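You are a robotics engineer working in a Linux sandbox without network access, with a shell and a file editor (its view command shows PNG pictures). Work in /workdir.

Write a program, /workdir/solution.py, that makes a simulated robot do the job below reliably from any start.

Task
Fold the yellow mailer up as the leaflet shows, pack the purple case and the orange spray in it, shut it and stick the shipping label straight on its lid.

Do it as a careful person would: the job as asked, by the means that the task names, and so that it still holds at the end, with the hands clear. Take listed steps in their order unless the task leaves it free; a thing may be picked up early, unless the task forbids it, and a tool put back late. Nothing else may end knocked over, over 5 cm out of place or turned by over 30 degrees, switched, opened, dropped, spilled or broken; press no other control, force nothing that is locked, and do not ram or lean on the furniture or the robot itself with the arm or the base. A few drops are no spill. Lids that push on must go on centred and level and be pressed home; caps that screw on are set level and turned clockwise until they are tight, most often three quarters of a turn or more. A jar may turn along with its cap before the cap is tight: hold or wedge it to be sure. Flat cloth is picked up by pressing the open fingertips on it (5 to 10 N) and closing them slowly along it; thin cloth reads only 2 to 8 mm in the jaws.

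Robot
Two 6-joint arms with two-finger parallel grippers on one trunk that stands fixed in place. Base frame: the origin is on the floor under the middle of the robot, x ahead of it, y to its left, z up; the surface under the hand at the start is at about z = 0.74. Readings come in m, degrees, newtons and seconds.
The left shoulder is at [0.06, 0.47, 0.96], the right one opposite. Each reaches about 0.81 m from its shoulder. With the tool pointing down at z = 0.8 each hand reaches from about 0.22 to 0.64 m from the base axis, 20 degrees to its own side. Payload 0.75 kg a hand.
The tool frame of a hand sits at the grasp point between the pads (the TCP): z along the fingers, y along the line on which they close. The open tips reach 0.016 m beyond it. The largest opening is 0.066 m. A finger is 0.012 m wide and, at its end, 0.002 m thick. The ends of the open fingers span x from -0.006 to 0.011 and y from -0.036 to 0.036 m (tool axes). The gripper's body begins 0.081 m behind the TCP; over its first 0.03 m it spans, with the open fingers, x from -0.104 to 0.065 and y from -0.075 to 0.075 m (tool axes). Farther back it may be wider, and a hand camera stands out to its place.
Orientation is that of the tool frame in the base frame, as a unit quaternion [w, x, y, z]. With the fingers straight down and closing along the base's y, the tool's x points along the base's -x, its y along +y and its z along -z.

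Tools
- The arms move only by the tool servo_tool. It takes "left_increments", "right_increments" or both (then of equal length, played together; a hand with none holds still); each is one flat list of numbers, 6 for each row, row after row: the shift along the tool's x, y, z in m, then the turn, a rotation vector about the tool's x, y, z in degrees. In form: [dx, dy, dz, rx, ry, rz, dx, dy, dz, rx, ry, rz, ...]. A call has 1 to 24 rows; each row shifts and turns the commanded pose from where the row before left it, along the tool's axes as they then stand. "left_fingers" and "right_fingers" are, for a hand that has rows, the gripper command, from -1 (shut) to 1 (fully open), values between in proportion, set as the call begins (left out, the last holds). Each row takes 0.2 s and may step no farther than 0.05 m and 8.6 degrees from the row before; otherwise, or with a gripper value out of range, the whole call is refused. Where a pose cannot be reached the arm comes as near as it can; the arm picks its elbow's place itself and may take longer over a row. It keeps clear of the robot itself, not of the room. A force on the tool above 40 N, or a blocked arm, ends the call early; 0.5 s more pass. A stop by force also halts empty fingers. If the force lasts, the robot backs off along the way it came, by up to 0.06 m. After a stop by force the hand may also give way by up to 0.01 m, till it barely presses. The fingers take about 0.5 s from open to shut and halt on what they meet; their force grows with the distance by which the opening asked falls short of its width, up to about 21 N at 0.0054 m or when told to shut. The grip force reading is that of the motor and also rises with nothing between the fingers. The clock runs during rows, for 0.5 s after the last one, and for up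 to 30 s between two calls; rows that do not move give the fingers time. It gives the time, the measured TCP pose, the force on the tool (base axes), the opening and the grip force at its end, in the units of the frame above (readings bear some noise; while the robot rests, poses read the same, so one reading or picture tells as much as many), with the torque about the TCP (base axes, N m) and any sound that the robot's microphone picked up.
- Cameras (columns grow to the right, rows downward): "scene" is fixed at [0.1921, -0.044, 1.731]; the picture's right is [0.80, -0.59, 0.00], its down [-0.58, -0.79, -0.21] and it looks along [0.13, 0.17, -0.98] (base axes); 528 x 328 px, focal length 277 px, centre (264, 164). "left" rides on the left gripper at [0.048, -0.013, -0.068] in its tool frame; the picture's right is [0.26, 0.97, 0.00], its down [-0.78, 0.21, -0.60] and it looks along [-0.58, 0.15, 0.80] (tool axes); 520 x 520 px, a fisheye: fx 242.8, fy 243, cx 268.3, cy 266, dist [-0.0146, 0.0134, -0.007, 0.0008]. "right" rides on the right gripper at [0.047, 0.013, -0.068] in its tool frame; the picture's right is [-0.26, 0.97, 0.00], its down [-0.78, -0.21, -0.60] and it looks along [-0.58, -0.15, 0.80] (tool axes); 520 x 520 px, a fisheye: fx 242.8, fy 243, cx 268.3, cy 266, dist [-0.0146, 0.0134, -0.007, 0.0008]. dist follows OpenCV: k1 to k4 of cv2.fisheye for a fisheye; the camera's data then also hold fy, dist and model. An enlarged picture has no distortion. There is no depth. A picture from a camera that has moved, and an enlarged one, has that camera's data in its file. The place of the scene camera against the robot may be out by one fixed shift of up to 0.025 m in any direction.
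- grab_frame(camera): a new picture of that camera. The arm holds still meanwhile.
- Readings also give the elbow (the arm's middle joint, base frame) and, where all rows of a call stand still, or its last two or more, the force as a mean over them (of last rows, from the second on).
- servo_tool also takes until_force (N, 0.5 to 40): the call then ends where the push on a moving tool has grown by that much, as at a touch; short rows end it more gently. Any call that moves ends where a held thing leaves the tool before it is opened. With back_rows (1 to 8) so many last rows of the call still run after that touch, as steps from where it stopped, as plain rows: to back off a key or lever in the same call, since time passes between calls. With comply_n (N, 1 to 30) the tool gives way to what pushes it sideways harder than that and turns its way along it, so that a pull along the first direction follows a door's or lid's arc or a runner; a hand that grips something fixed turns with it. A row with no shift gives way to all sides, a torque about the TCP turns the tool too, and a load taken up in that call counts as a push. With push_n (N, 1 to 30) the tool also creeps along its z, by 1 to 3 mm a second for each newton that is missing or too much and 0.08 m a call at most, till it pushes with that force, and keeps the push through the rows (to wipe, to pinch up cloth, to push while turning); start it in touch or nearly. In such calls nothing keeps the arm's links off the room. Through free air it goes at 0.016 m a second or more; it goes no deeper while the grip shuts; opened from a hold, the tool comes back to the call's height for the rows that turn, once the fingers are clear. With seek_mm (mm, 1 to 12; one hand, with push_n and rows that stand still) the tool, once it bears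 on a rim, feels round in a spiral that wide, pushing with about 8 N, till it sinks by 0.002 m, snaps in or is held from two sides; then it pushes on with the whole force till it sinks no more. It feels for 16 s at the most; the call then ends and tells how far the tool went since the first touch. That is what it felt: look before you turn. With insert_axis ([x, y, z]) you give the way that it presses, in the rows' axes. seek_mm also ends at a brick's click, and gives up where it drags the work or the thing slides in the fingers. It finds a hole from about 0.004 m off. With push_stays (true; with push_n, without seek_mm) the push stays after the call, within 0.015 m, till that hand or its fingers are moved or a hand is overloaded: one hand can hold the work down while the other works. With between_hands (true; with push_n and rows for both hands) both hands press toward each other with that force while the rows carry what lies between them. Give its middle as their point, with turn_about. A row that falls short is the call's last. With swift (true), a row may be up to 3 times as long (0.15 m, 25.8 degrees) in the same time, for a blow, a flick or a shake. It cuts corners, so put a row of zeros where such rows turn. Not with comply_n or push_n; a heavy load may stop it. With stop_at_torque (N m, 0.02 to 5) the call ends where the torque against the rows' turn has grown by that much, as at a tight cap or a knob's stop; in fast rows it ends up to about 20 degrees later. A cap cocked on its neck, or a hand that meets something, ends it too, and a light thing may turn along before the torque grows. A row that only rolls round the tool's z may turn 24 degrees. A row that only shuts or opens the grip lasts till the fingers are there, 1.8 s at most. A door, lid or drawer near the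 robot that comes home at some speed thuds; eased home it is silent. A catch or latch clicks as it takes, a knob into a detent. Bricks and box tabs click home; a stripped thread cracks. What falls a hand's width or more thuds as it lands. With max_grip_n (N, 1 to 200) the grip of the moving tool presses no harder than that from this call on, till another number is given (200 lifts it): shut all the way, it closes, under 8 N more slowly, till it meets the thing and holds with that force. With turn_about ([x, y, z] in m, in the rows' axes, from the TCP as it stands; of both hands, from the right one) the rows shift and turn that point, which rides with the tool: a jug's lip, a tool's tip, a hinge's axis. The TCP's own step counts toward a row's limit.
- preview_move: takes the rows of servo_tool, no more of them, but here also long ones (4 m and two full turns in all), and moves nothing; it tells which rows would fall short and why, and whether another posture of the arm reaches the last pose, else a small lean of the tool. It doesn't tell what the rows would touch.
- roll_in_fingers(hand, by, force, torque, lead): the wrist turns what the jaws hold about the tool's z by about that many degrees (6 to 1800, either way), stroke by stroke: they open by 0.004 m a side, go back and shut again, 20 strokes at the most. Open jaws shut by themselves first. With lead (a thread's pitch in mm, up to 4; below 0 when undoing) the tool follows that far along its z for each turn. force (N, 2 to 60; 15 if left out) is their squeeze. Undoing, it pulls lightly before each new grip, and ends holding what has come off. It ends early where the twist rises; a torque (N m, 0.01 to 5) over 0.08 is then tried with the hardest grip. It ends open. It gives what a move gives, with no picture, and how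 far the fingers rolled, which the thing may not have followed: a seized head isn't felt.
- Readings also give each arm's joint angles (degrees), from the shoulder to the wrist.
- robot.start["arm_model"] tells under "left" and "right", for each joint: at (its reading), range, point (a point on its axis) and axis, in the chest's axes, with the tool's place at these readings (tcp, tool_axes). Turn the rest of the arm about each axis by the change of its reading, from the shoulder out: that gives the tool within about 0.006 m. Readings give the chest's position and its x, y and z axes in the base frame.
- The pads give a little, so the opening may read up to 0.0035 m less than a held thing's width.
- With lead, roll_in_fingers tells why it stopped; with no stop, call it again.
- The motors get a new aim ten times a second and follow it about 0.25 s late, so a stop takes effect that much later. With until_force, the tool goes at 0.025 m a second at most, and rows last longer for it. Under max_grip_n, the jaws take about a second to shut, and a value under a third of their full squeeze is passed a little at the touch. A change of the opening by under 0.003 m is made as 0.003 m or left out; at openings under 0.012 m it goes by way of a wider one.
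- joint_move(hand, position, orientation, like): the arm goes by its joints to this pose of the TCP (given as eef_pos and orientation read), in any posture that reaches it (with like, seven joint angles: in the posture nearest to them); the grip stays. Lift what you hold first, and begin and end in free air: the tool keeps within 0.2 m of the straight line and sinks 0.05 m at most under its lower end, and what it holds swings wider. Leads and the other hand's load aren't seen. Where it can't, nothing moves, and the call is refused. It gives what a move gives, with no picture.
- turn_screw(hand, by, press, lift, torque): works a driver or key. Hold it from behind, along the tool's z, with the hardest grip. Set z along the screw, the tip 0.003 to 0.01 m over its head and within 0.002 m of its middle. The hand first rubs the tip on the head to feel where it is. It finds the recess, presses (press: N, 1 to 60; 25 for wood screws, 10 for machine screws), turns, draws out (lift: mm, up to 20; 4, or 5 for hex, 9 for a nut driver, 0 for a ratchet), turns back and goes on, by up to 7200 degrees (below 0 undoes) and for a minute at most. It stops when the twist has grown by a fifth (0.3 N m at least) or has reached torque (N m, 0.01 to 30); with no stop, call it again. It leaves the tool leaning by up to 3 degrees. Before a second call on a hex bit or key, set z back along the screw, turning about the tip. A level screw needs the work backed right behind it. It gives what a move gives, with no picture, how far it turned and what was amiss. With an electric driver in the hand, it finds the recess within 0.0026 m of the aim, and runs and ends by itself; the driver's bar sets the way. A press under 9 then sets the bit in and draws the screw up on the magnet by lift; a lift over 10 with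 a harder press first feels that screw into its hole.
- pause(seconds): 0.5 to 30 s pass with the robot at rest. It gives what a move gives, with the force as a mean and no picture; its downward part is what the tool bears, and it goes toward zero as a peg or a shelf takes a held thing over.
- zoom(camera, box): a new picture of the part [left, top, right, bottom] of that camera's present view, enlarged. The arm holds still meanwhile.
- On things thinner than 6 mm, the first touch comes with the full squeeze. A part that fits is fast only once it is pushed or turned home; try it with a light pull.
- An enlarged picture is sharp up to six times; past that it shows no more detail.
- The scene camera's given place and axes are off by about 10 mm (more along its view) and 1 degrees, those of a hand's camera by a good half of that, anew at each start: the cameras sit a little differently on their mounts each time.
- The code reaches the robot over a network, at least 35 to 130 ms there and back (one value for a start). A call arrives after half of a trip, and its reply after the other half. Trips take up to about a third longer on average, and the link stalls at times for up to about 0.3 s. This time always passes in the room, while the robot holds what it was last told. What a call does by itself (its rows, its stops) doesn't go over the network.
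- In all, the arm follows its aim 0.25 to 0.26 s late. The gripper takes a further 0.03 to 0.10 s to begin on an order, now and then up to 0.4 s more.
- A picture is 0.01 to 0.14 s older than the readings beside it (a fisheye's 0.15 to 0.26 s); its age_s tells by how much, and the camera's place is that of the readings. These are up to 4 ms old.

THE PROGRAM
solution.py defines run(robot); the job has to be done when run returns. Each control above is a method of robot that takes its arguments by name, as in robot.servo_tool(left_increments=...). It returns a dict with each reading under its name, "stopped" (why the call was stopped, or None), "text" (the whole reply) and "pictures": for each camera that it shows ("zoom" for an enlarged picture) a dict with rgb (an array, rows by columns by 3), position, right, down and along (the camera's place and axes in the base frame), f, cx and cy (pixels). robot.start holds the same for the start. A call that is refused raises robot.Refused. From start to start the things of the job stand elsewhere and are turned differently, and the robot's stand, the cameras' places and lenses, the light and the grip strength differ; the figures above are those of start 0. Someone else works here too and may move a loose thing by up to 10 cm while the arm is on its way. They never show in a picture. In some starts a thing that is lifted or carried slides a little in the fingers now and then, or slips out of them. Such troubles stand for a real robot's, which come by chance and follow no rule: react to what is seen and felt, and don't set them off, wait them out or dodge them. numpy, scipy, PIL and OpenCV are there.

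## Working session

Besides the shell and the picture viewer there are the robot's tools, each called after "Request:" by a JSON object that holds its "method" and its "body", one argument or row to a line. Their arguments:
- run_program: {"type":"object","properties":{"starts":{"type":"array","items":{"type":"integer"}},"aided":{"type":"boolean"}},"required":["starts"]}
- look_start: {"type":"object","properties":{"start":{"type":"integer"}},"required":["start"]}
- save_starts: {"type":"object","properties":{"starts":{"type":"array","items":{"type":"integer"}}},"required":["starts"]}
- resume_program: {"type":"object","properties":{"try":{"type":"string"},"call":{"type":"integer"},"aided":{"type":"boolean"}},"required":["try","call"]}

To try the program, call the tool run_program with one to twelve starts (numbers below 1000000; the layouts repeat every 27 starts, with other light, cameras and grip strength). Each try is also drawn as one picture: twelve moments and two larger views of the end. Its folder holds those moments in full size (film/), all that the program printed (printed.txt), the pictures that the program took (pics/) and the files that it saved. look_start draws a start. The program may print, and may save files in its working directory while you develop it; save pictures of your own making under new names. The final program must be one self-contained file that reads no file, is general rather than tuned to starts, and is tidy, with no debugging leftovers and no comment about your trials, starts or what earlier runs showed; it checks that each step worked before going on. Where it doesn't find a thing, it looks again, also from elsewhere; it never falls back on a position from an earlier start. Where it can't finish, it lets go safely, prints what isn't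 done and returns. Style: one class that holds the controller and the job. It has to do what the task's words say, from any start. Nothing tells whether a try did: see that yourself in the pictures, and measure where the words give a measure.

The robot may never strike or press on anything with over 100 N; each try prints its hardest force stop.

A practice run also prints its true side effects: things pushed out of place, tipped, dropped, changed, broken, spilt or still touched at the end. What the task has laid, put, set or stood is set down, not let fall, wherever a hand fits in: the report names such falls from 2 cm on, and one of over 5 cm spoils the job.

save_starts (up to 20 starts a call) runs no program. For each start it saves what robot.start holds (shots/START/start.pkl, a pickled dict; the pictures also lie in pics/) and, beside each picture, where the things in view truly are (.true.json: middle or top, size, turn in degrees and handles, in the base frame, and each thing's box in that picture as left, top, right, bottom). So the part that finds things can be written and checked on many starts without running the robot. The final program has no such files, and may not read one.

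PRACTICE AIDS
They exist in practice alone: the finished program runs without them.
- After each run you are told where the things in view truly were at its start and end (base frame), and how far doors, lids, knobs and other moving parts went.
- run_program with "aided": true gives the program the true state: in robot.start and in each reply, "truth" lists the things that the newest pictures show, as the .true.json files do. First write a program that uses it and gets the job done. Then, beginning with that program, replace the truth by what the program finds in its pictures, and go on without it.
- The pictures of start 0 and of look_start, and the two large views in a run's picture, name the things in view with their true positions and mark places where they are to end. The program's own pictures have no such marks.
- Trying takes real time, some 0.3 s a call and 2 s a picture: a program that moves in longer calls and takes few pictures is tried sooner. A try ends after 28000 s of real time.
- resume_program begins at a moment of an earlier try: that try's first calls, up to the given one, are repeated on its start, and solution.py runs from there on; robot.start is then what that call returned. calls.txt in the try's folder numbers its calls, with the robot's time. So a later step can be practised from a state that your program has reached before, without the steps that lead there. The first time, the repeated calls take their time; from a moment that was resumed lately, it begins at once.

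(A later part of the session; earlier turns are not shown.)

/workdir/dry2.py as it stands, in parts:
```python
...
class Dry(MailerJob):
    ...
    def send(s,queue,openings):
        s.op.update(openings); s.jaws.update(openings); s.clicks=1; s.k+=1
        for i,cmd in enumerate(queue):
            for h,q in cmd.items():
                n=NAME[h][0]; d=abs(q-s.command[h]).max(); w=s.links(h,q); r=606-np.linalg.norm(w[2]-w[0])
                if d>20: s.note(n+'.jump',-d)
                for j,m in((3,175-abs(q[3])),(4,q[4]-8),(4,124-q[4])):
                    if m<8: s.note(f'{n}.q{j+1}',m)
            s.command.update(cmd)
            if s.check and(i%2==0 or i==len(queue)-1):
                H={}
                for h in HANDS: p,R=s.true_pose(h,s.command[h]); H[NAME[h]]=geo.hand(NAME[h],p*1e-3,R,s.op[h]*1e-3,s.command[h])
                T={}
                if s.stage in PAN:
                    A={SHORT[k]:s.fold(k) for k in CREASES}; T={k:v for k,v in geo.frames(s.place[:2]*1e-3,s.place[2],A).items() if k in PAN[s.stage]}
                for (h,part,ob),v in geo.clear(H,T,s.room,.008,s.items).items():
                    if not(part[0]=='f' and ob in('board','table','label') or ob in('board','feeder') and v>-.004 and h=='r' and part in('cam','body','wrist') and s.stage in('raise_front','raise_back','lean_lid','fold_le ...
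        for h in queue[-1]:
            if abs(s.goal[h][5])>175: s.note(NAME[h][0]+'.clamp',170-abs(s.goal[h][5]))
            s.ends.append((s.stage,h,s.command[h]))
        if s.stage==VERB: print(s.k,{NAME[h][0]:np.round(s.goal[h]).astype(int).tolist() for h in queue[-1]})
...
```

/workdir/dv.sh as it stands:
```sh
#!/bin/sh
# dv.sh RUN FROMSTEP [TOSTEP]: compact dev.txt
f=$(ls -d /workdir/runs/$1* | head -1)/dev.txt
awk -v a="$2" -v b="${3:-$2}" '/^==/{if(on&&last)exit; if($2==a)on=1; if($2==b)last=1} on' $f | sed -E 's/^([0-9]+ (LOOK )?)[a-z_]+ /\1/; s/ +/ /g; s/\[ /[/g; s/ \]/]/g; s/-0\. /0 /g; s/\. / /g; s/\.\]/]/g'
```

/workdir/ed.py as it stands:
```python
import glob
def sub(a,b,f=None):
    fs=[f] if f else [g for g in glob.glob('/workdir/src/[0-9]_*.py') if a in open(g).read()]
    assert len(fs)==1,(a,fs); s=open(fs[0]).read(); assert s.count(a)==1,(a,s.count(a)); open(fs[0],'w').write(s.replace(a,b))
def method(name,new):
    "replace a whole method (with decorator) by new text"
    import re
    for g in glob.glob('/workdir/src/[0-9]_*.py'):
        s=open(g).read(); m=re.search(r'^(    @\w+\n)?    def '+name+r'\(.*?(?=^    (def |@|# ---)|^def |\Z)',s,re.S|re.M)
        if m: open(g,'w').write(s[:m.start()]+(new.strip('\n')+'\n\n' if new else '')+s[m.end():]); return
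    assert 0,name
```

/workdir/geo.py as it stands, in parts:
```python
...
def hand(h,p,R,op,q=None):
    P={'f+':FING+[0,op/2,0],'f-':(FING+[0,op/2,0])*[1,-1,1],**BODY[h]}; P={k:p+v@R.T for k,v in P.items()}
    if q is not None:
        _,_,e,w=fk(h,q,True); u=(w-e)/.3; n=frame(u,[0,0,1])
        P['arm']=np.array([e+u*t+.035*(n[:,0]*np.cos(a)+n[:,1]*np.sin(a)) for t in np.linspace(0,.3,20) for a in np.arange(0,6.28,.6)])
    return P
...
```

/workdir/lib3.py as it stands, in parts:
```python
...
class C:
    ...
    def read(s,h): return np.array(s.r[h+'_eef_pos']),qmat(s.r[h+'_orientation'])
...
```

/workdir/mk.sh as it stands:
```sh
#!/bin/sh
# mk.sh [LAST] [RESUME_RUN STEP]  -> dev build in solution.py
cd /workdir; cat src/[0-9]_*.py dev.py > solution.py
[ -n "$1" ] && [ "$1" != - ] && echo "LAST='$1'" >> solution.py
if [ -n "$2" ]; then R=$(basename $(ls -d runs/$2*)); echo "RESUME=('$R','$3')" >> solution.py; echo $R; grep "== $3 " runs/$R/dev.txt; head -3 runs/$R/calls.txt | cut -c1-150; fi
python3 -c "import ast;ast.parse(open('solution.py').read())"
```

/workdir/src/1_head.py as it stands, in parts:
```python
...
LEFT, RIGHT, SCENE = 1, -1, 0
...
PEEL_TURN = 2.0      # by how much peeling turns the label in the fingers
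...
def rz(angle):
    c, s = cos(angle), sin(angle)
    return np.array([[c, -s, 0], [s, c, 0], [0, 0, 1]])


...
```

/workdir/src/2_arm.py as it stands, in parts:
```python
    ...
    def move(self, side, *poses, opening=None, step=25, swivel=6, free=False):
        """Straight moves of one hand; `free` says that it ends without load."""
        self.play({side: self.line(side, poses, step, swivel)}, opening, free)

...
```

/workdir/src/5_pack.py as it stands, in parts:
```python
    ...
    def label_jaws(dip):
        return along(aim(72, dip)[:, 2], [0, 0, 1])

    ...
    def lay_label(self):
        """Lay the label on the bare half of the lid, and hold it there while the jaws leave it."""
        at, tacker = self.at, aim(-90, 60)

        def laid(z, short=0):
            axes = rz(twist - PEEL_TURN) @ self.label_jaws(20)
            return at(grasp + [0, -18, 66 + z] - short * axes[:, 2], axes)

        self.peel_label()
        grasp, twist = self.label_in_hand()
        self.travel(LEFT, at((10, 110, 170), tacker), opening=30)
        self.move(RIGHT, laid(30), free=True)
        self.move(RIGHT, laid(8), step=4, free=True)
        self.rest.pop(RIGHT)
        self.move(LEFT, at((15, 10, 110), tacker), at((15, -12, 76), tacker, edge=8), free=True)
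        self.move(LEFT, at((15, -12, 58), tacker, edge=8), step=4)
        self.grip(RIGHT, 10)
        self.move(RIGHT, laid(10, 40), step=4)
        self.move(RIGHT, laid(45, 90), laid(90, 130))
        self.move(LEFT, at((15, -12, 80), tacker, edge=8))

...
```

```bash
cd /workdir && for r in 097_start40 097_start35 098_start14142 098_start75; do sh dv.sh $r stick_label | grep -A2 -E " r\[.* op(8|9|10)\.[0-9] " | head -3 | cut -c1-100; done; python3 - <<'E'
from ed import *
sub('''        def laid(z, short=0):
            axes = rz(twist - PEEL_TURN) @ self.label_jaws(20)''','''        def laid(z, short=0, dip=20):
            axes = rz(twist - PEEL_TURN) @ self.label_jaws(dip)''')
sub('''        self.move(RIGHT, laid(10, 40), step=4)
        self.move(RIGHT, laid(45, 90), laid(90, 130))''','''        self.move(RIGHT, laid(9, 12, 32), laid(10, 36, 38), step=4, swivel=3)
        self.move(RIGHT, laid(40, 70, 38), laid(70, 130, 30))''')
sub('''        """Lay the label on the bare half of the lid, and hold it there while the jaws leave it."""''',
'''        """Lay the label on the bare half of the lid, and hold it there while the jaws leave it.

        The hand steepens as it leaves, so that its body passes over the feeder.
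        """''')
E
cp dry2.py dry3.py; sed -i "s/s.room,.008,s.items/s.room,.02,s.items/" dry3.py
for d in 90 76 70 62; do sed -i -E "s/self.blank\[1\] - [0-9]+\), 0/self.blank[1] - $d), 0/" src/*.py; echo "-- $d"; python3 dry3.py 21 8 24 | grep -E "^(fold_tuck|fold_left_wing|fold_right_wing|shut_lid|stick_label)" | tr ' ' '\n' | grep -E "^[a-z_]+$|feeder|lean|label|^[0-9]+\]?$" | tr '\n' ' '; echo; done
```

```text
518 r[-28 -28 75] e[0 0 1] F[0 -1 3] op10.1 M[-0.6 0.8 0.3]
519 r[-40 -63 89] e[0 1 -1] F[6 10 -8] op10.1 M[-0.6 0.8 0.3]
520 r[-69 -144 201] e[0 -1 0] F[7 8 -5] op10.1 M[-0.6 0.8 0.3]
507 r[-26 -27 75] e[0 2 1] F[-5 -8 7] op10.1 M[0.1 1.1 0.2]
508 r[-40 -63 89] e[-1 1 0] F[5 8 -9] op10.3 M[0.1 1.1 0.2]
509 r[-69 -142 201] e[0 1 0] F[6 8 -6] op10.3 M[0.1 1.1 0.2]
525 r[-24 -29 74] e[0 0 0] F[0 -1 2] op9.2 M[-0.1 0.8 -0.3]
526 r[-36 -64 90] e[1 0 1] F[6 10 -9] op10.3 M[-0.1 0.8 -0.3]
527 r[-66 -144 201] e[0 0 0] F[6 7 -6] op10.3 M[-0.1 0.8 -0.3]
510 r[-25 -27 75] e[1 1 1] F[0 -1 3] op9.5 M[0.3 -0.5 -0.2]
511 r[-46 -57 87] e[-7 5 -2] F[6 16 -14] op10.3 M[0.3 -0.5 -0.2]
512 r[-68 -140 200] e[-1 2 -1] F[6 8 -7] op10.3 M[0.3 -0.5 -0.2]
-- 90
fold_tuck r.cam/feeder=8@4[21] r.cam/label=16@4[21 8] fold_left_wing r.cam/feeder=8@3[21] r.cam/label=16@3[21 8] shut_lid r.cam/feeder=19@9[21] r.rail/feeder=7@4[8] stick_label 8 24] r.f/feeder=5@8[24 21 8] r.rail/feeder=7@9[21 24] r.rail/label=16@9[24 21 8] r.body/feeder=7@13[21] r.mount/feeder=13@13[21 8] r.wrist/feeder=19@13[21] 8 24] 21 8] 8 24] 8 24] 
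-- 76
fold_tuck r.cam/feeder=8@4[21] fold_left_wing r.cam/feeder=8@3[21] fold_right_wing r.lean=-2@7[21 8] shut_lid r.rail/feeder=7@4[8] stick_label 8 24] r.f/feeder=5@8[24 21 8] r.rail/feeder=14@17[21 24] r.rail/label=16@9[24 21 8] r.mount/feeder=15@13[21 8] r.body/feeder=10@13[21] r.wrist/feeder=19@13[21] 8 24] 8 24] 21 8] 8 24] 
-- 70
fold_tuck r.cam/feeder=8@4[21] fold_left_wing r.cam/feeder=8@3[21] fold_right_wing r.lean=-4@7[21 8] shut_lid r.rail/feeder=7@5[8] stick_label 21 8] r.f/feeder=5@8[24 21 8] r.rail/feeder=15@9[24 21] r.rail/label=16@9[24 21 8] r.body/feeder=12@13[21] r.mount/feeder=17@13[21 8] r.wrist/feeder=19@13[21] 21 8] 8 24] 21 8] 8 24] 
-- 62
fold_tuck r.cam/feeder=8@4[21] fold_left_wing r.cam/feeder=8@3[21] fold_right_wing r.lean=-6@7[21 8] shut_lid r.rail/feeder=7@4[8] stick_label 21 8] r.f/feeder=5@8[24 21 8] r.rail/feeder=15@9[24 21] r.rail/label=16@9[24 21 8] r.body/feeder=15@13[21] r.mount/feeder=20@13[21 8] 21 8] 8 24] 21 8] 8 24] 
```

```bash
cd /workdir && sed -i -E "s/self.blank\[1\] - [0-9]+\), 0/self.blank[1] - 72), 0/" src/*.py && grep -n "self.blank\[1\]" src/*.py
sh mk.sh -
```

```text
src/4_fold.py:574:        self.belief[PLACE] = 390, max(90, self.blank[1] - 72), 0
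```

Request:
{"method": "run_program", "body": {
  "starts": [48,75,102,62,78,50],
  "aided": true
}}

```text
start 48: the program ran to its end; ended at 1025 s after 537 calls; force stops 0; side effects: none; picture: runs/099_start48/film.png
truly, at the start (base frame, m): yellow mailer middle [0.25, 0.176, 0.749], turned -90.0 degrees; purple case middle [0.341, 0.502, 0.759], turned -169.0 degrees; yellow mailer inside top [0.254, 0.176, 0.751], turned -90.0 degrees; orange spray middle [0.489, 0.448, 0.765], turned -96.0 degrees; shipping label middle [0.36, -0.136, 0.823], turned -90.0 degrees; yellow mailer right wall top middle [0.25, 0.021, 0.749], turned to -0.0 degrees (shut 90.0, open 0.0); yellow mailer right outer wall middle [0.25, 0.056, 0.749], turned to 0.0 degrees (shut 90.0, open 0.0); yellow mailer right inner wall middle [0.25, -0.013, 0.749], turned to -0.0 degrees (shut 90.0, open 0.0); yellow mailer right back ear middle [0.339, 0.065, 0.749], turned to 0.0 degrees (shut 90.0, open 0.0); yellow mailer right front ear middle [0.161, 0.065, 0.749], turned to -0.0 degrees (shut 90.0, open 0.0); yellow mailer right lid wing middle [0.43, 0.076, 0.749], turned to 0.0 degrees (shut 90.0, open 0.0); yellow mailer back wall middle [0.341, 0.176, 0.749], turned to -0.0 degrees (shut 90.0, open 0.0); packing board middle [0.342, 0.176, 0.744], turned -90.0 degrees; label feeder middle [0.403, -0.136, 0.785], turned -90.0 degrees; yellow mailer front wall middle [0.16, 0.176, 0.749], turned to 0.0 degrees (shut 90.0, open 0.0); yellow mailer left inner wall middle [0.25, 0.365, 0.749], turned to -0.0 degrees (shut 90.0, open 0.0)
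truly, at the end (base frame, m): yellow mailer inside top [0.401, 0.103, 0.751], turned -90.0 degrees; shipping label middle [0.398, 0.082, 0.812], turned -89.0 degrees; yellow mailer right wall top middle [0.398, 0.018, 0.813], turned to 81.3 degrees (shut 90.0, open 0.0); yellow mailer left wall top middle [0.397, 0.188, 0.813], turned to 87.8 degrees (shut 90.0, open 0.0); yellow mailer right lid wing middle [0.398, 0.028, 0.787], turned to 94.7 degrees (shut 90.0, open 0.0); yellow mailer right outer wall middle [0.398, 0.014, 0.781], turned to 89.6 degrees (shut 90.0, open 0.0); yellow mailer right inner wall middle [0.398, 0.022, 0.783], turned to 98.0 degrees (shut 90.0, open 0.0); yellow mailer left outer wall middle [0.397, 0.191, 0.781], turned to 89.6 degrees (shut 90.0, open 0.0); yellow mailer left lid wing middle [0.398, 0.18, 0.787], turned to 90.5 degrees (shut 90.0, open 0.0); yellow mailer left inner wall middle [0.397, 0.184, 0.782], turned to 91.5 degrees (shut 90.0, open 0.0); label feeder middle [0.404, -0.136, 0.785], turned -90.0 degrees; yellow mailer lid middle [0.398, 0.103, 0.81], turned to 91.5 degrees (shut 90.0, open 0.0); yellow mailer front wall middle [0.338, 0.103, 0.781], turned to 89.5 degrees (shut 90.0, open 0.0); yellow mailer tuck flap middle [0.341, 0.103, 0.78], turned to 88.1 degrees (shut 90.0, open 0.0); packing board middle [0.343, 0.176, 0.744], turned -90.0 degrees; yellow mailer back wall middle [0.456, 0.103, 0.781], turned to 90.8 degrees (shut 90.0, open 0.0)
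truly, parts that move: yellow mailer right wall top turns from 90 (shut) to 0 (open) degrees: -0 at the start, -0 to 99.8 on the way, 81.3 at the end; yellow mailer right outer wall turns from 90 (shut) to 0 (open) degrees: 0 at the start, -0.1 to 90.4 on the way, 89.6 at the end; yellow mailer right inner wall turns from 90 (shut) to 0 (open) degrees: -0 at the start, -0 to 107.3 on the way, 98 at the end; yellow mailer right back ear turns from 90 (shut) to 0 (open) degrees: 0 at the start, -27.8 to 142.5 on the way, 89.5 at the end; yellow mailer right front ear turns from 90 (shut) to 0 (open) degrees: -0 at the start, -70.8 to 137.4 on the way, 89.5 at the end; yellow mailer right lid wing turns from 90 (shut) to 0 (open) degrees: 0 at the start, -2.4 to 159.4 on the way, 94.7 at the end; yellow mailer back wall turns from 90 (shut) to 0 (open) degrees: -0 at the start, -0 to 148 on the way, 90.8 at the end; yellow mailer front wall turns from 90 (shut) to 0 (open) degrees: 0 at the start, 0 to 160.3 on the way, 89.5 at the end
The mailer is folded, packed, shut and labelled.

start 75: the program ran to its end; ended at 1025 s after 537 calls; force stops 0; side effects: none; picture: runs/099_start75/film.png
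truly, at the start (base frame, m): yellow mailer middle [0.25, 0.176, 0.749], turned -90.0 degrees; purple case middle [0.341, 0.502, 0.759], turned -169.0 degrees; yellow mailer inside top [0.254, 0.176, 0.751], turned -90.0 degrees; orange spray middle [0.489, 0.448, 0.765], turned -96.0 degrees; shipping label middle [0.36, -0.136, 0.823], turned -90.0 degrees; yellow mailer right outer wall middle [0.25, 0.056, 0.749], turned to 0.0 degrees (shut 90.0, open 0.0); yellow mailer right wall top middle [0.25, 0.021, 0.749], turned to -0.0 degrees (shut 90.0, open 0.0); yellow mailer right back ear middle [0.339, 0.065, 0.749], turned to 0.0 degrees (shut 90.0, open 0.0); yellow mailer right inner wall middle [0.25, -0.013, 0.749], turned to -0.0 degrees (shut 90.0, open 0.0); yellow mailer right front ear middle [0.161, 0.065, 0.749], turned to -0.0 degrees (shut 90.0, open 0.0); yellow mailer back wall middle [0.341, 0.176, 0.749], turned to -0.0 degrees (shut 90.0, open 0.0); yellow mailer right lid wing middle [0.43, 0.076, 0.749], turned to 0.0 degrees (shut 90.0, open 0.0); packing board middle [0.342, 0.176, 0.744], turned -90.0 degrees; label feeder middle [0.403, -0.136, 0.785], turned -90.0 degrees; yellow mailer front wall middle [0.16, 0.176, 0.749], turned to 0.0 degrees (shut 90.0, open 0.0); yellow mailer lid middle [0.429, 0.176, 0.749], turned to 0.0 degrees (shut 90.0, open 0.0)
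truly, at the end (base frame, m): yellow mailer inside top [0.405, 0.105, 0.751], turned -89.0 degrees; shipping label middle [0.403, 0.084, 0.812], turned -90.0 degrees; yellow mailer right wall top middle [0.402, 0.02, 0.813], turned to 82.4 degrees (shut 90.0, open 0.0); yellow mailer left wall top middle [0.4, 0.19, 0.813], turned to 90.2 degrees (shut 90.0, open 0.0); yellow mailer right lid wing middle [0.403, 0.03, 0.787], turned to 95.7 degrees (shut 90.0, open 0.0); yellow mailer right outer wall middle [0.402, 0.016, 0.781], turned to 89.6 degrees (shut 90.0, open 0.0); yellow mailer right inner wall middle [0.402, 0.023, 0.782], turned to 96.9 degrees (shut 90.0, open 0.0); yellow mailer left outer wall middle [0.4, 0.193, 0.781], turned to 89.6 degrees (shut 90.0, open 0.0); yellow mailer left lid wing middle [0.401, 0.181, 0.787], turned to 93.2 degrees (shut 90.0, open 0.0); yellow mailer left inner wall middle [0.4, 0.186, 0.781], turned to 89.2 degrees (shut 90.0, open 0.0); label feeder middle [0.404, -0.136, 0.785], turned -90.0 degrees; yellow mailer lid middle [0.402, 0.105, 0.81], turned to 91.5 degrees (shut 90.0, open 0.0); yellow mailer front wall middle [0.342, 0.104, 0.781], turned to 89.6 degrees (shut 90.0, open 0.0); yellow mailer tuck flap middle [0.345, 0.104, 0.78], turned to 88.1 degrees (shut 90.0, open 0.0); packing board middle [0.343, 0.176, 0.744], turned -90.0 degrees; yellow mailer back wall middle [0.46, 0.105, 0.781], turned to 90.8 degrees (shut 90.0, open 0.0)
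truly, parts that move: yellow mailer right outer wall turns from 90 (shut) to 0 (open) degrees: 0 at the start, -0.1 to 90.5 on the way, 89.6 at the end; yellow mailer right wall top turns from 90 (shut) to 0 (open) degrees: -0 at the start, -0 to 99.6 on the way, 82.4 at the end; yellow mailer right back ear turns from 90 (shut) to 0 (open) degrees: 0 at the start, -27.7 to 151.4 on the way, 89.5 at the end; yellow mailer right inner wall turns from 90 (shut) to 0 (open) degrees: -0 at the start, -0 to 109.8 on the way, 96.9 at the end; yellow mailer right front ear turns from 90 (shut) to 0 (open) degrees: -0 at the start, -73.8 to 141.4 on the way, 89.5 at the end; yellow mailer back wall turns from 90 (shut) to 0 (open) degrees: -0 at the start, -0 to 147.6 on the way, 90.8 at the end; yellow mailer right lid wing turns from 90 (shut) to 0 (open) degrees: 0 at the start, -1.8 to 161.9 on the way, 95.7 at the end; yellow mailer front wall turns from 90 (shut) to 0 (open) degrees: 0 at the start, 0 to 161.3 on the way, 89.6 at the end
The mailer is folded, packed, shut and labelled.

start 102: the program ran to its end; ended at 1010 s after 540 calls; force stops 0; side effects: none; picture: runs/099_start102/film.png
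truly, at the start (base frame, m): yellow mailer middle [0.25, 0.176, 0.749], turned -90.0 degrees; purple case middle [0.341, 0.502, 0.759], turned -169.0 degrees; yellow mailer inside top [0.254, 0.176, 0.751], turned -90.0 degrees; orange spray middle [0.489, 0.448, 0.765], turned -96.0 degrees; shipping label middle [0.36, -0.136, 0.823], turned -90.0 degrees; yellow mailer right outer wall middle [0.25, 0.056, 0.749], turned to 0.0 degrees (shut 90.0, open 0.0); yellow mailer right wall top middle [0.25, 0.021, 0.749], turned to -0.0 degrees (shut 90.0, open 0.0); yellow mailer right back ear middle [0.339, 0.065, 0.749], turned to 0.0 degrees (shut 90.0, open 0.0); yellow mailer right inner wall middle [0.25, -0.013, 0.749], turned to -0.0 degrees (shut 90.0, open 0.0); yellow mailer right front ear middle [0.161, 0.065, 0.749], turned to -0.0 degrees (shut 90.0, open 0.0); yellow mailer back wall middle [0.341, 0.176, 0.749], turned to -0.0 degrees (shut 90.0, open 0.0); yellow mailer right lid wing middle [0.43, 0.076, 0.749], turned to 0.0 degrees (shut 90.0, open 0.0); packing board middle [0.342, 0.176, 0.744], turned -90.0 degrees; label feeder middle [0.403, -0.136, 0.785], turned -90.0 degrees; yellow mailer front wall middle [0.16, 0.176, 0.749], turned to 0.0 degrees (shut 90.0, open 0.0); yellow mailer lid middle [0.429, 0.176, 0.749], turned to 0.0 degrees (shut 90.0, open 0.0)
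truly, at the end (base frame, m): yellow mailer inside top [0.398, 0.114, 0.751], turned -89.0 degrees; shipping label middle [0.395, 0.093, 0.812], turned -90.0 degrees; yellow mailer right wall top middle [0.395, 0.029, 0.813], turned to 81.2 degrees (shut 90.0, open 0.0); yellow mailer left wall top middle [0.393, 0.199, 0.812], turned to 94.1 degrees (shut 90.0, open 0.0); yellow mailer right lid wing middle [0.396, 0.039, 0.787], turned to 94.7 degrees (shut 90.0, open 0.0); yellow mailer right outer wall middle [0.395, 0.026, 0.781], turned to 89.6 degrees (shut 90.0, open 0.0); yellow mailer right inner wall middle [0.395, 0.033, 0.783], turned to 98.1 degrees (shut 90.0, open 0.0); yellow mailer left outer wall middle [0.393, 0.203, 0.781], turned to 89.6 degrees (shut 90.0, open 0.0); yellow mailer left lid wing middle [0.394, 0.19, 0.787], turned to 93.7 degrees (shut 90.0, open 0.0); yellow mailer left inner wall middle [0.393, 0.195, 0.781], turned to 85.3 degrees (shut 90.0, open 0.0); label feeder middle [0.404, -0.136, 0.785], turned -90.0 degrees; yellow mailer lid middle [0.395, 0.114, 0.81], turned to 91.5 degrees (shut 90.0, open 0.0); yellow mailer front wall middle [0.335, 0.113, 0.781], turned to 89.5 degrees (shut 90.0, open 0.0); yellow mailer tuck flap middle [0.338, 0.113, 0.78], turned to 88.1 degrees (shut 90.0, open 0.0); packing board middle [0.343, 0.176, 0.744], turned -90.0 degrees; yellow mailer back wall middle [0.452, 0.115, 0.781], turned to 90.8 degrees (shut 90.0, open 0.0)
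truly, parts that move: yellow mailer right outer wall turns from 90 (shut) to 0 (open) degrees: 0 at the start, -0.1 to 90.5 on the way, 89.6 at the end; yellow mailer right wall top turns from 90 (shut) to 0 (open) degrees: -0 at the start, -0 to 99.8 on the way, 81.2 at the end; yellow mailer right back ear turns from 90 (shut) to 0 (open) degrees: 0 at the start, -28.2 to 144.4 on the way, 89.5 at the end; yellow mailer right inner wall turns from 90 (shut) to 0 (open) degrees: -0 at the start, -0 to 109.1 on the way, 98.1 at the end; yellow mailer right front ear turns from 90 (shut) to 0 (open) degrees: -0 at the start, -71.9 to 137.6 on the way, 89.5 at the end; yellow mailer back wall turns from 90 (shut) to 0 (open) degrees: -0 at the start, -0 to 148.3 on the way, 90.8 at the end; yellow mailer right lid wing turns from 90 (shut) to 0 (open) degrees: 0 at the start, -2 to 159.7 on the way, 94.7 at the end; yellow mailer front wall turns from 90 (shut) to 0 (open) degrees: 0 at the start, 0 to 160.7 on the way, 89.5 at the end
The mailer is folded, packed, shut and labelled.

start 62: the program ran to its end; ended at 1017 s after 520 calls; force stops 0; side effects: none; picture: runs/099_start62/film.png
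truly, at the start (base frame, m): yellow mailer middle [0.3, 0.176, 0.749], turned -90.0 degrees; purple case middle [0.331, 0.505, 0.759], turned 106.0 degrees; yellow mailer inside top [0.304, 0.176, 0.751], turned -90.0 degrees; orange spray middle [0.537, 0.471, 0.765], turned 31.0 degrees; shipping label middle [0.41, -0.136, 0.823], turned -90.0 degrees; yellow mailer right outer wall middle [0.3, 0.056, 0.749], turned to 0.0 degrees (shut 90.0, open 0.0); yellow mailer right wall top middle [0.3, 0.021, 0.749], turned to -0.0 degrees (shut 90.0, open 0.0); yellow mailer right inner wall middle [0.3, -0.013, 0.749], turned to -0.0 degrees (shut 90.0, open 0.0); yellow mailer right front ear middle [0.211, 0.065, 0.749], turned to -0.0 degrees (shut 90.0, open 0.0); yellow mailer right back ear middle [0.389, 0.065, 0.749], turned to 0.0 degrees (shut 90.0, open 0.0); yellow mailer front wall middle [0.21, 0.176, 0.749], turned to 0.0 degrees (shut 90.0, open 0.0); yellow mailer left inner wall middle [0.3, 0.365, 0.749], turned to -0.0 degrees (shut 90.0, open 0.0); yellow mailer back wall middle [0.391, 0.176, 0.749], turned to -0.0 degrees (shut 90.0, open 0.0); packing board middle [0.392, 0.176, 0.744], turned -90.0 degrees; yellow mailer left wall top middle [0.3, 0.331, 0.749], turned to -0.0 degrees (shut 90.0, open 0.0); yellow mailer left outer wall middle [0.3, 0.296, 0.749], turned to 0.0 degrees (shut 90.0, open 0.0)
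truly, at the end (base frame, m): yellow mailer inside top [0.393, 0.116, 0.751], turned -87.0 degrees; shipping label middle [0.392, 0.094, 0.812], turned -87.0 degrees; yellow mailer right wall top middle [0.393, 0.031, 0.813], turned to 81.3 degrees (shut 90.0, open 0.0); yellow mailer left wall top middle [0.385, 0.201, 0.812], turned to 94.2 degrees (shut 90.0, open 0.0); yellow mailer right outer wall middle [0.393, 0.027, 0.781], turned to 89.6 degrees (shut 90.0, open 0.0); yellow mailer right lid wing middle [0.394, 0.041, 0.787], turned to 96.0 degrees (shut 90.0, open 0.0); yellow mailer right inner wall middle [0.393, 0.035, 0.783], turned to 98.0 degrees (shut 90.0, open 0.0); yellow mailer left outer wall middle [0.385, 0.204, 0.781], turned to 89.6 degrees (shut 90.0, open 0.0); yellow mailer left lid wing middle [0.387, 0.191, 0.787], turned to 94.7 degrees (shut 90.0, open 0.0); yellow mailer left inner wall middle [0.385, 0.197, 0.781], turned to 85.1 degrees (shut 90.0, open 0.0); yellow mailer lid middle [0.39, 0.116, 0.81], turned to 91.5 degrees (shut 90.0, open 0.0); yellow mailer front wall middle [0.33, 0.113, 0.781], turned to 89.6 degrees (shut 90.0, open 0.0); yellow mailer tuck flap middle [0.333, 0.113, 0.78], turned to 88.1 degrees (shut 90.0, open 0.0); label feeder middle [0.454, -0.136, 0.785], turned -90.0 degrees; packing board middle [0.393, 0.176, 0.744], turned -90.0 degrees; yellow mailer back wall middle [0.448, 0.119, 0.781], turned to 90.8 degrees (shut 90.0, open 0.0)
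truly, parts that move: yellow mailer right outer wall turns from 90 (shut) to 0 (open) degrees: 0 at the start, -0.1 to 90.4 on the way, 89.6 at the end; yellow mailer right wall top turns from 90 (shut) to 0 (open) degrees: -0 at the start, -0 to 99.7 on the way, 81.3 at the end; yellow mailer right inner wall turns from 90 (shut) to 0 (open) degrees: -0 at the start, -0 to 110.7 on the way, 98 at the end; yellow mailer right front ear turns from 90 (shut) to 0 (open) degrees: -0 at the start, -70 to 140.8 on the way, 89.5 at the end; yellow mailer right back ear turns from 90 (shut) to 0 (open) degrees: 0 at the start, -26 to 142 on the way, 89.5 at the end; yellow mailer front wall turns from 90 (shut) to 0 (open) degrees: 0 at the start, 0 to 160 on the way, 89.6 at the end; yellow mailer left inner wall turns from 90 (shut) to 0 (open) degrees: -0 at the start, -0 to 110.5 on the way, 85.1 at the end; yellow mailer back wall turns from 90 (shut) to 0 (open) degrees: -0 at the start, -0 to 147.1 on the way, 90.8 at the end
The mailer is folded, packed, shut and labelled.

start 78: the program ran to its end; ended at 1001 s after 534 calls; force stops 0; side effects: none; picture: runs/099_start78/film.png
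truly, at the start (base frame, m): yellow mailer middle [0.25, 0.126, 0.749], turned -90.0 degrees; purple case middle [0.359, 0.489, 0.759], turned 33.0 degrees; yellow mailer inside top [0.254, 0.126, 0.751], turned -90.0 degrees; orange spray middle [0.489, 0.398, 0.765], turned -96.0 degrees; shipping label middle [0.36, -0.186, 0.823], turned -90.0 degrees; yellow mailer right outer wall middle [0.25, 0.006, 0.749], turned to 0.0 degrees (shut 90.0, open 0.0); yellow mailer right back ear middle [0.339, 0.015, 0.749], turned to 0.0 degrees (shut 90.0, open 0.0); yellow mailer right wall top middle [0.25, -0.029, 0.749], turned to -0.0 degrees (shut 90.0, open 0.0); yellow mailer back wall middle [0.341, 0.126, 0.749], turned to -0.0 degrees (shut 90.0, open 0.0); packing board middle [0.342, 0.126, 0.744], turned -90.0 degrees; yellow mailer right inner wall middle [0.25, -0.063, 0.749], turned to -0.0 degrees (shut 90.0, open 0.0); yellow mailer right front ear middle [0.161, 0.015, 0.749], turned to -0.0 degrees (shut 90.0, open 0.0); yellow mailer front wall middle [0.16, 0.126, 0.749], turned to 0.0 degrees (shut 90.0, open 0.0); yellow mailer right lid wing middle [0.43, 0.026, 0.749], turned to 0.0 degrees (shut 90.0, open 0.0); yellow mailer lid middle [0.429, 0.126, 0.749], turned to 0.0 degrees (shut 90.0, open 0.0); yellow mailer left back ear middle [0.339, 0.237, 0.749], turned to 0.0 degrees (shut 90.0, open 0.0)
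truly, at the end (base frame, m): yellow mailer middle [0.399, 0.087, 0.749], turned -88.0 degrees; yellow mailer inside top [0.403, 0.087, 0.751], turned -88.0 degrees; shipping label middle [0.4, 0.066, 0.812], turned -88.0 degrees; yellow mailer right wall top middle [0.401, 0.002, 0.813], turned to 86.8 degrees (shut 90.0, open 0.0); yellow mailer left wall top middle [0.396, 0.172, 0.813], turned to 88.0 degrees (shut 90.0, open 0.0); yellow mailer right lid wing middle [0.402, 0.012, 0.787], turned to 95.4 degrees (shut 90.0, open 0.0); yellow mailer right outer wall middle [0.401, -0.001, 0.781], turned to 89.6 degrees (shut 90.0, open 0.0); yellow mailer right inner wall middle [0.401, 0.006, 0.782], turned to 92.5 degrees (shut 90.0, open 0.0); yellow mailer left outer wall middle [0.396, 0.176, 0.781], turned to 89.6 degrees (shut 90.0, open 0.0); yellow mailer left lid wing middle [0.397, 0.162, 0.787], turned to 95.5 degrees (shut 90.0, open 0.0); yellow mailer left inner wall middle [0.396, 0.168, 0.782], turned to 91.4 degrees (shut 90.0, open 0.0); yellow mailer lid middle [0.399, 0.087, 0.81], turned to 91.5 degrees (shut 90.0, open 0.0); label feeder middle [0.404, -0.186, 0.785], turned -90.0 degrees; yellow mailer front wall middle [0.34, 0.085, 0.781], turned to 89.5 degrees (shut 90.0, open 0.0); yellow mailer tuck flap middle [0.343, 0.085, 0.78], turned to 88.1 degrees (shut 90.0, open 0.0); yellow mailer back wall middle [0.457, 0.089, 0.781], turned to 90.8 degrees (shut 90.0, open 0.0)
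truly, parts that move: yellow mailer right outer wall turns from 90 (shut) to 0 (open) degrees: 0 at the start, -0.1 to 90.5 on the way, 89.6 at the end; yellow mailer right back ear turns from 90 (shut) to 0 (open) degrees: 0 at the start, -28.2 to 143.6 on the way, 89.5 at the end; yellow mailer right wall top turns from 90 (shut) to 0 (open) degrees: -0 at the start, -0 to 99.6 on the way, 86.8 at the end; yellow mailer back wall turns from 90 (shut) to 0 (open) degrees: -0 at the start, -0 to 148.3 on the way, 90.8 at the end; yellow mailer right inner wall turns from 90 (shut) to 0 (open) degrees: -0 at the start, -0 to 111.3 on the way, 92.5 at the end; yellow mailer right front ear turns from 90 (shut) to 0 (open) degrees: -0 at the start, -72.6 to 142.3 on the way, 89.5 at the end; yellow mailer front wall turns from 90 (shut) to 0 (open) degrees: 0 at the start, 0 to 160.9 on the way, 89.5 at the end; yellow mailer right lid wing turns from 90 (shut) to 0 (open) degrees: 0 at the start, -1.5 to 161 on the way, 95.4 at the end
The mailer is folded, packed, shut and labelled.

start 50: the program ran to its end; ended at 1051 s after 537 calls; force stops 0; side effects: none; picture: runs/099_start50/film.png
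truly, at the start (base frame, m): yellow mailer middle [0.249, 0.081, 0.749], turned -90.0 degrees; purple case middle [0.438, 0.457, 0.759], turned 78.0 degrees; yellow mailer inside top [0.253, 0.081, 0.751], turned -90.0 degrees; orange spray middle [0.489, 0.353, 0.765], turned -96.0 degrees; shipping label middle [0.359, -0.232, 0.823], turned -90.0 degrees; yellow mailer right back ear middle [0.338, -0.031, 0.749], turned to 0.0 degrees (shut 90.0, open 0.0); yellow mailer right lid wing middle [0.429, -0.02, 0.749], turned to 0.0 degrees (shut 90.0, open 0.0); yellow mailer right outer wall middle [0.249, -0.039, 0.749], turned to 0.0 degrees (shut 90.0, open 0.0); yellow mailer back wall middle [0.34, 0.08, 0.749], turned to -0.0 degrees (shut 90.0, open 0.0); yellow mailer right wall top middle [0.249, -0.074, 0.749], turned to -0.0 degrees (shut 90.0, open 0.0); packing board middle [0.341, 0.08, 0.744], turned -90.0 degrees; yellow mailer right inner wall middle [0.249, -0.109, 0.749], turned to -0.0 degrees (shut 90.0, open 0.0); yellow mailer lid middle [0.429, 0.08, 0.749], turned to 0.0 degrees (shut 90.0, open 0.0); label feeder middle [0.402, -0.232, 0.785], turned -90.0 degrees; yellow mailer right front ear middle [0.16, -0.031, 0.749], turned to -0.0 degrees (shut 90.0, open 0.0); yellow mailer tuck flap middle [0.514, 0.08, 0.749], turned to 0.0 degrees (shut 90.0, open 0.0)
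truly, at the end (base frame, m): yellow mailer middle [0.39, 0.102, 0.749], turned -88.0 degrees; yellow mailer inside top [0.394, 0.102, 0.751], turned -88.0 degrees; shipping label middle [0.391, 0.081, 0.812], turned -87.0 degrees; yellow mailer right wall top middle [0.393, 0.017, 0.813], turned to 80.6 degrees (shut 90.0, open 0.0); yellow mailer left wall top middle [0.387, 0.187, 0.812], turned to 94.1 degrees (shut 90.0, open 0.0); yellow mailer right front ear middle [0.36, 0.016, 0.78], turned to 89.5 degrees (shut 90.0, open 0.0); yellow mailer right lid wing middle [0.393, 0.026, 0.787], turned to 92.7 degrees (shut 90.0, open 0.0); yellow mailer right outer wall middle [0.393, 0.014, 0.781], turned to 89.6 degrees (shut 90.0, open 0.0); yellow mailer right inner wall middle [0.393, 0.021, 0.783], turned to 98.7 degrees (shut 90.0, open 0.0); yellow mailer left outer wall middle [0.387, 0.191, 0.781], turned to 89.6 degrees (shut 90.0, open 0.0); yellow mailer left lid wing middle [0.389, 0.178, 0.787], turned to 93.5 degrees (shut 90.0, open 0.0); yellow mailer left inner wall middle [0.387, 0.183, 0.781], turned to 85.2 degrees (shut 90.0, open 0.0); yellow mailer lid middle [0.391, 0.102, 0.81], turned to 91.5 degrees (shut 90.0, open 0.0); yellow mailer front wall middle [0.331, 0.1, 0.781], turned to 89.5 degrees (shut 90.0, open 0.0); yellow mailer tuck flap middle [0.334, 0.1, 0.78], turned to 88.1 degrees (shut 90.0, open 0.0); packing board middle [0.342, 0.081, 0.744], turned -90.0 degrees
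truly, parts that move: yellow mailer right back ear turns from 90 (shut) to 0 (open) degrees: 0 at the start, -24 to 146.4 on the way, 89.5 at the end; yellow mailer right lid wing turns from 90 (shut) to 0 (open) degrees: 0 at the start, -2.4 to 157.9 on the way, 92.7 at the end; yellow mailer right outer wall turns from 90 (shut) to 0 (open) degrees: 0 at the start, -0.1 to 90.5 on the way, 89.6 at the end; yellow mailer back wall turns from 90 (shut) to 0 (open) degrees: -0 at the start, -0 to 146.4 on the way, 90.8 at the end; yellow mailer right wall top turns from 90 (shut) to 0 (open) degrees: -0 at the start, -0 to 99.6 on the way, 80.6 at the end; yellow mailer right inner wall turns from 90 (shut) to 0 (open) degrees: -0 at the start, -0 to 110.8 on the way, 98.7 at the end; yellow mailer lid turns from 90 (shut) to 0 (open) degrees: 0 at the start, -54.9 to 91.5 on the way, 91.5 at the end; yellow mailer right front ear turns from 90 (shut) to 0 (open) degrees: -0 at the start, -64.2 to 139.6 on the way, 89.5 at the end
The mailer is folded, packed, shut and labelled.
```

```bash
cd /workdir && rm -rf src_100 && cp -r src src_100 && cat src/[0-9]_*.py > solution.py && python3 -c "import ast;ast.parse(open('solution.py').read())" && awk 'length>120' solution.py | wc -l && python3 -m pyflakes solution.py 2>/dev/null; diff <(cat src_095/[0-9]_*.py) solution.py; grep -n -E "open\(|truth|pickle" solution.py
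```

```text
0
13a14
> from scipy.optimize import brentq
249a251,257
>         def leaned(angle):
>             tool = turn(angle * hinge / np.linalg.norm(hinge)) @ axes
>             return self.inverse(side, tip - TIP * tool[:, 2], tool) - errors[:6]
> 
>         def excess(q):
>             return max(q[1] - HIGHEST[1], LOWEST[2] - q[2], q[2] - HIGHEST[2]) + .01
> 
253,258c261,265
<         for _ in range(40):
<             q = self.inverse(side, tip - TIP * axes[:, 2], axes) - errors[:6]
<             if q[1] < HIGHEST[1] and LOWEST[2] < q[2] < HIGHEST[2]:
<                 break
<             lean = np.cross(shoulder + [0, 0, 150] - tip, axes[:, 2])
<             axes = turn((.5 if q[2] < HIGHEST[2] else -.5) * lean / np.linalg.norm(lean)) @ axes
---
>         hinge = np.cross(shoulder + [0, 0, 150] - tip, axes[:, 2])
>         q = leaned(0)
>         most = 20 if q[2] < 90 else -20
>         if excess(q) > 0 > excess(leaned(most)):
>             q = leaned(brentq(lambda angle: excess(leaned(angle)), 0, most))
799a807,810
>     def holder(self, to_x):
>         """Axes for the right hand on the blank: the farther off that lies, the more it leans, to spare reach."""
>         return upright(155, to_x, np.interp(self.place[1], [140, 200], [17, 27]))
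> 
823c834
<         at, holder = self.at, upright(155, -3, 17)
---
>         at, holder = self.at, self.holder(-3)
843c854
<         at, holder = self.at, upright(155, 5, 17)
---
>         at, holder = self.at, self.holder(5)
868c879
<         self.travel(RIGHT, at((-27, -135, 70), aim(82, 47)), opening=50)
---
>         self.park(RIGHT)
911a923
>         self.travel(RIGHT, at((-27, -135, 70), aim(82, 47)), opening=50)
1286c1298
<         """Set the tray where both hands reach all of it."""
---
>         """Set the tray where both hands reach all of it, clear of the label feeder."""
1289c1301
<         self.belief[PLACE] = 390, 90, 0
---
>         self.belief[PLACE] = 390, max(90, self.blank[1] - 72), 0
1720c1732,1735
<         """Lay the label on the bare half of the lid, and hold it there while the jaws leave it."""
---
>         """Lay the label on the bare half of the lid, and hold it there while the jaws leave it.
> 
>         The hand steepens as it leaves, so that its body passes over the feeder.
>         """
1723,1724c1738,1739
<         def laid(z, short=0):
<             axes = rz(twist - PEEL_TURN) @ self.label_jaws(20)
---
>         def laid(z, short=0, dip=20):
>             axes = rz(twist - PEEL_TURN) @ self.label_jaws(dip)
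1736,1737c1751,1752
<         self.move(RIGHT, laid(10, 40), step=4)
<         self.move(RIGHT, laid(45, 90), laid(90, 130))
---
>         self.move(RIGHT, laid(9, 12, 32), laid(10, 36, 38), step=4, swivel=3)
>         self.move(RIGHT, laid(40, 70, 38), laid(70, 130, 30))
```

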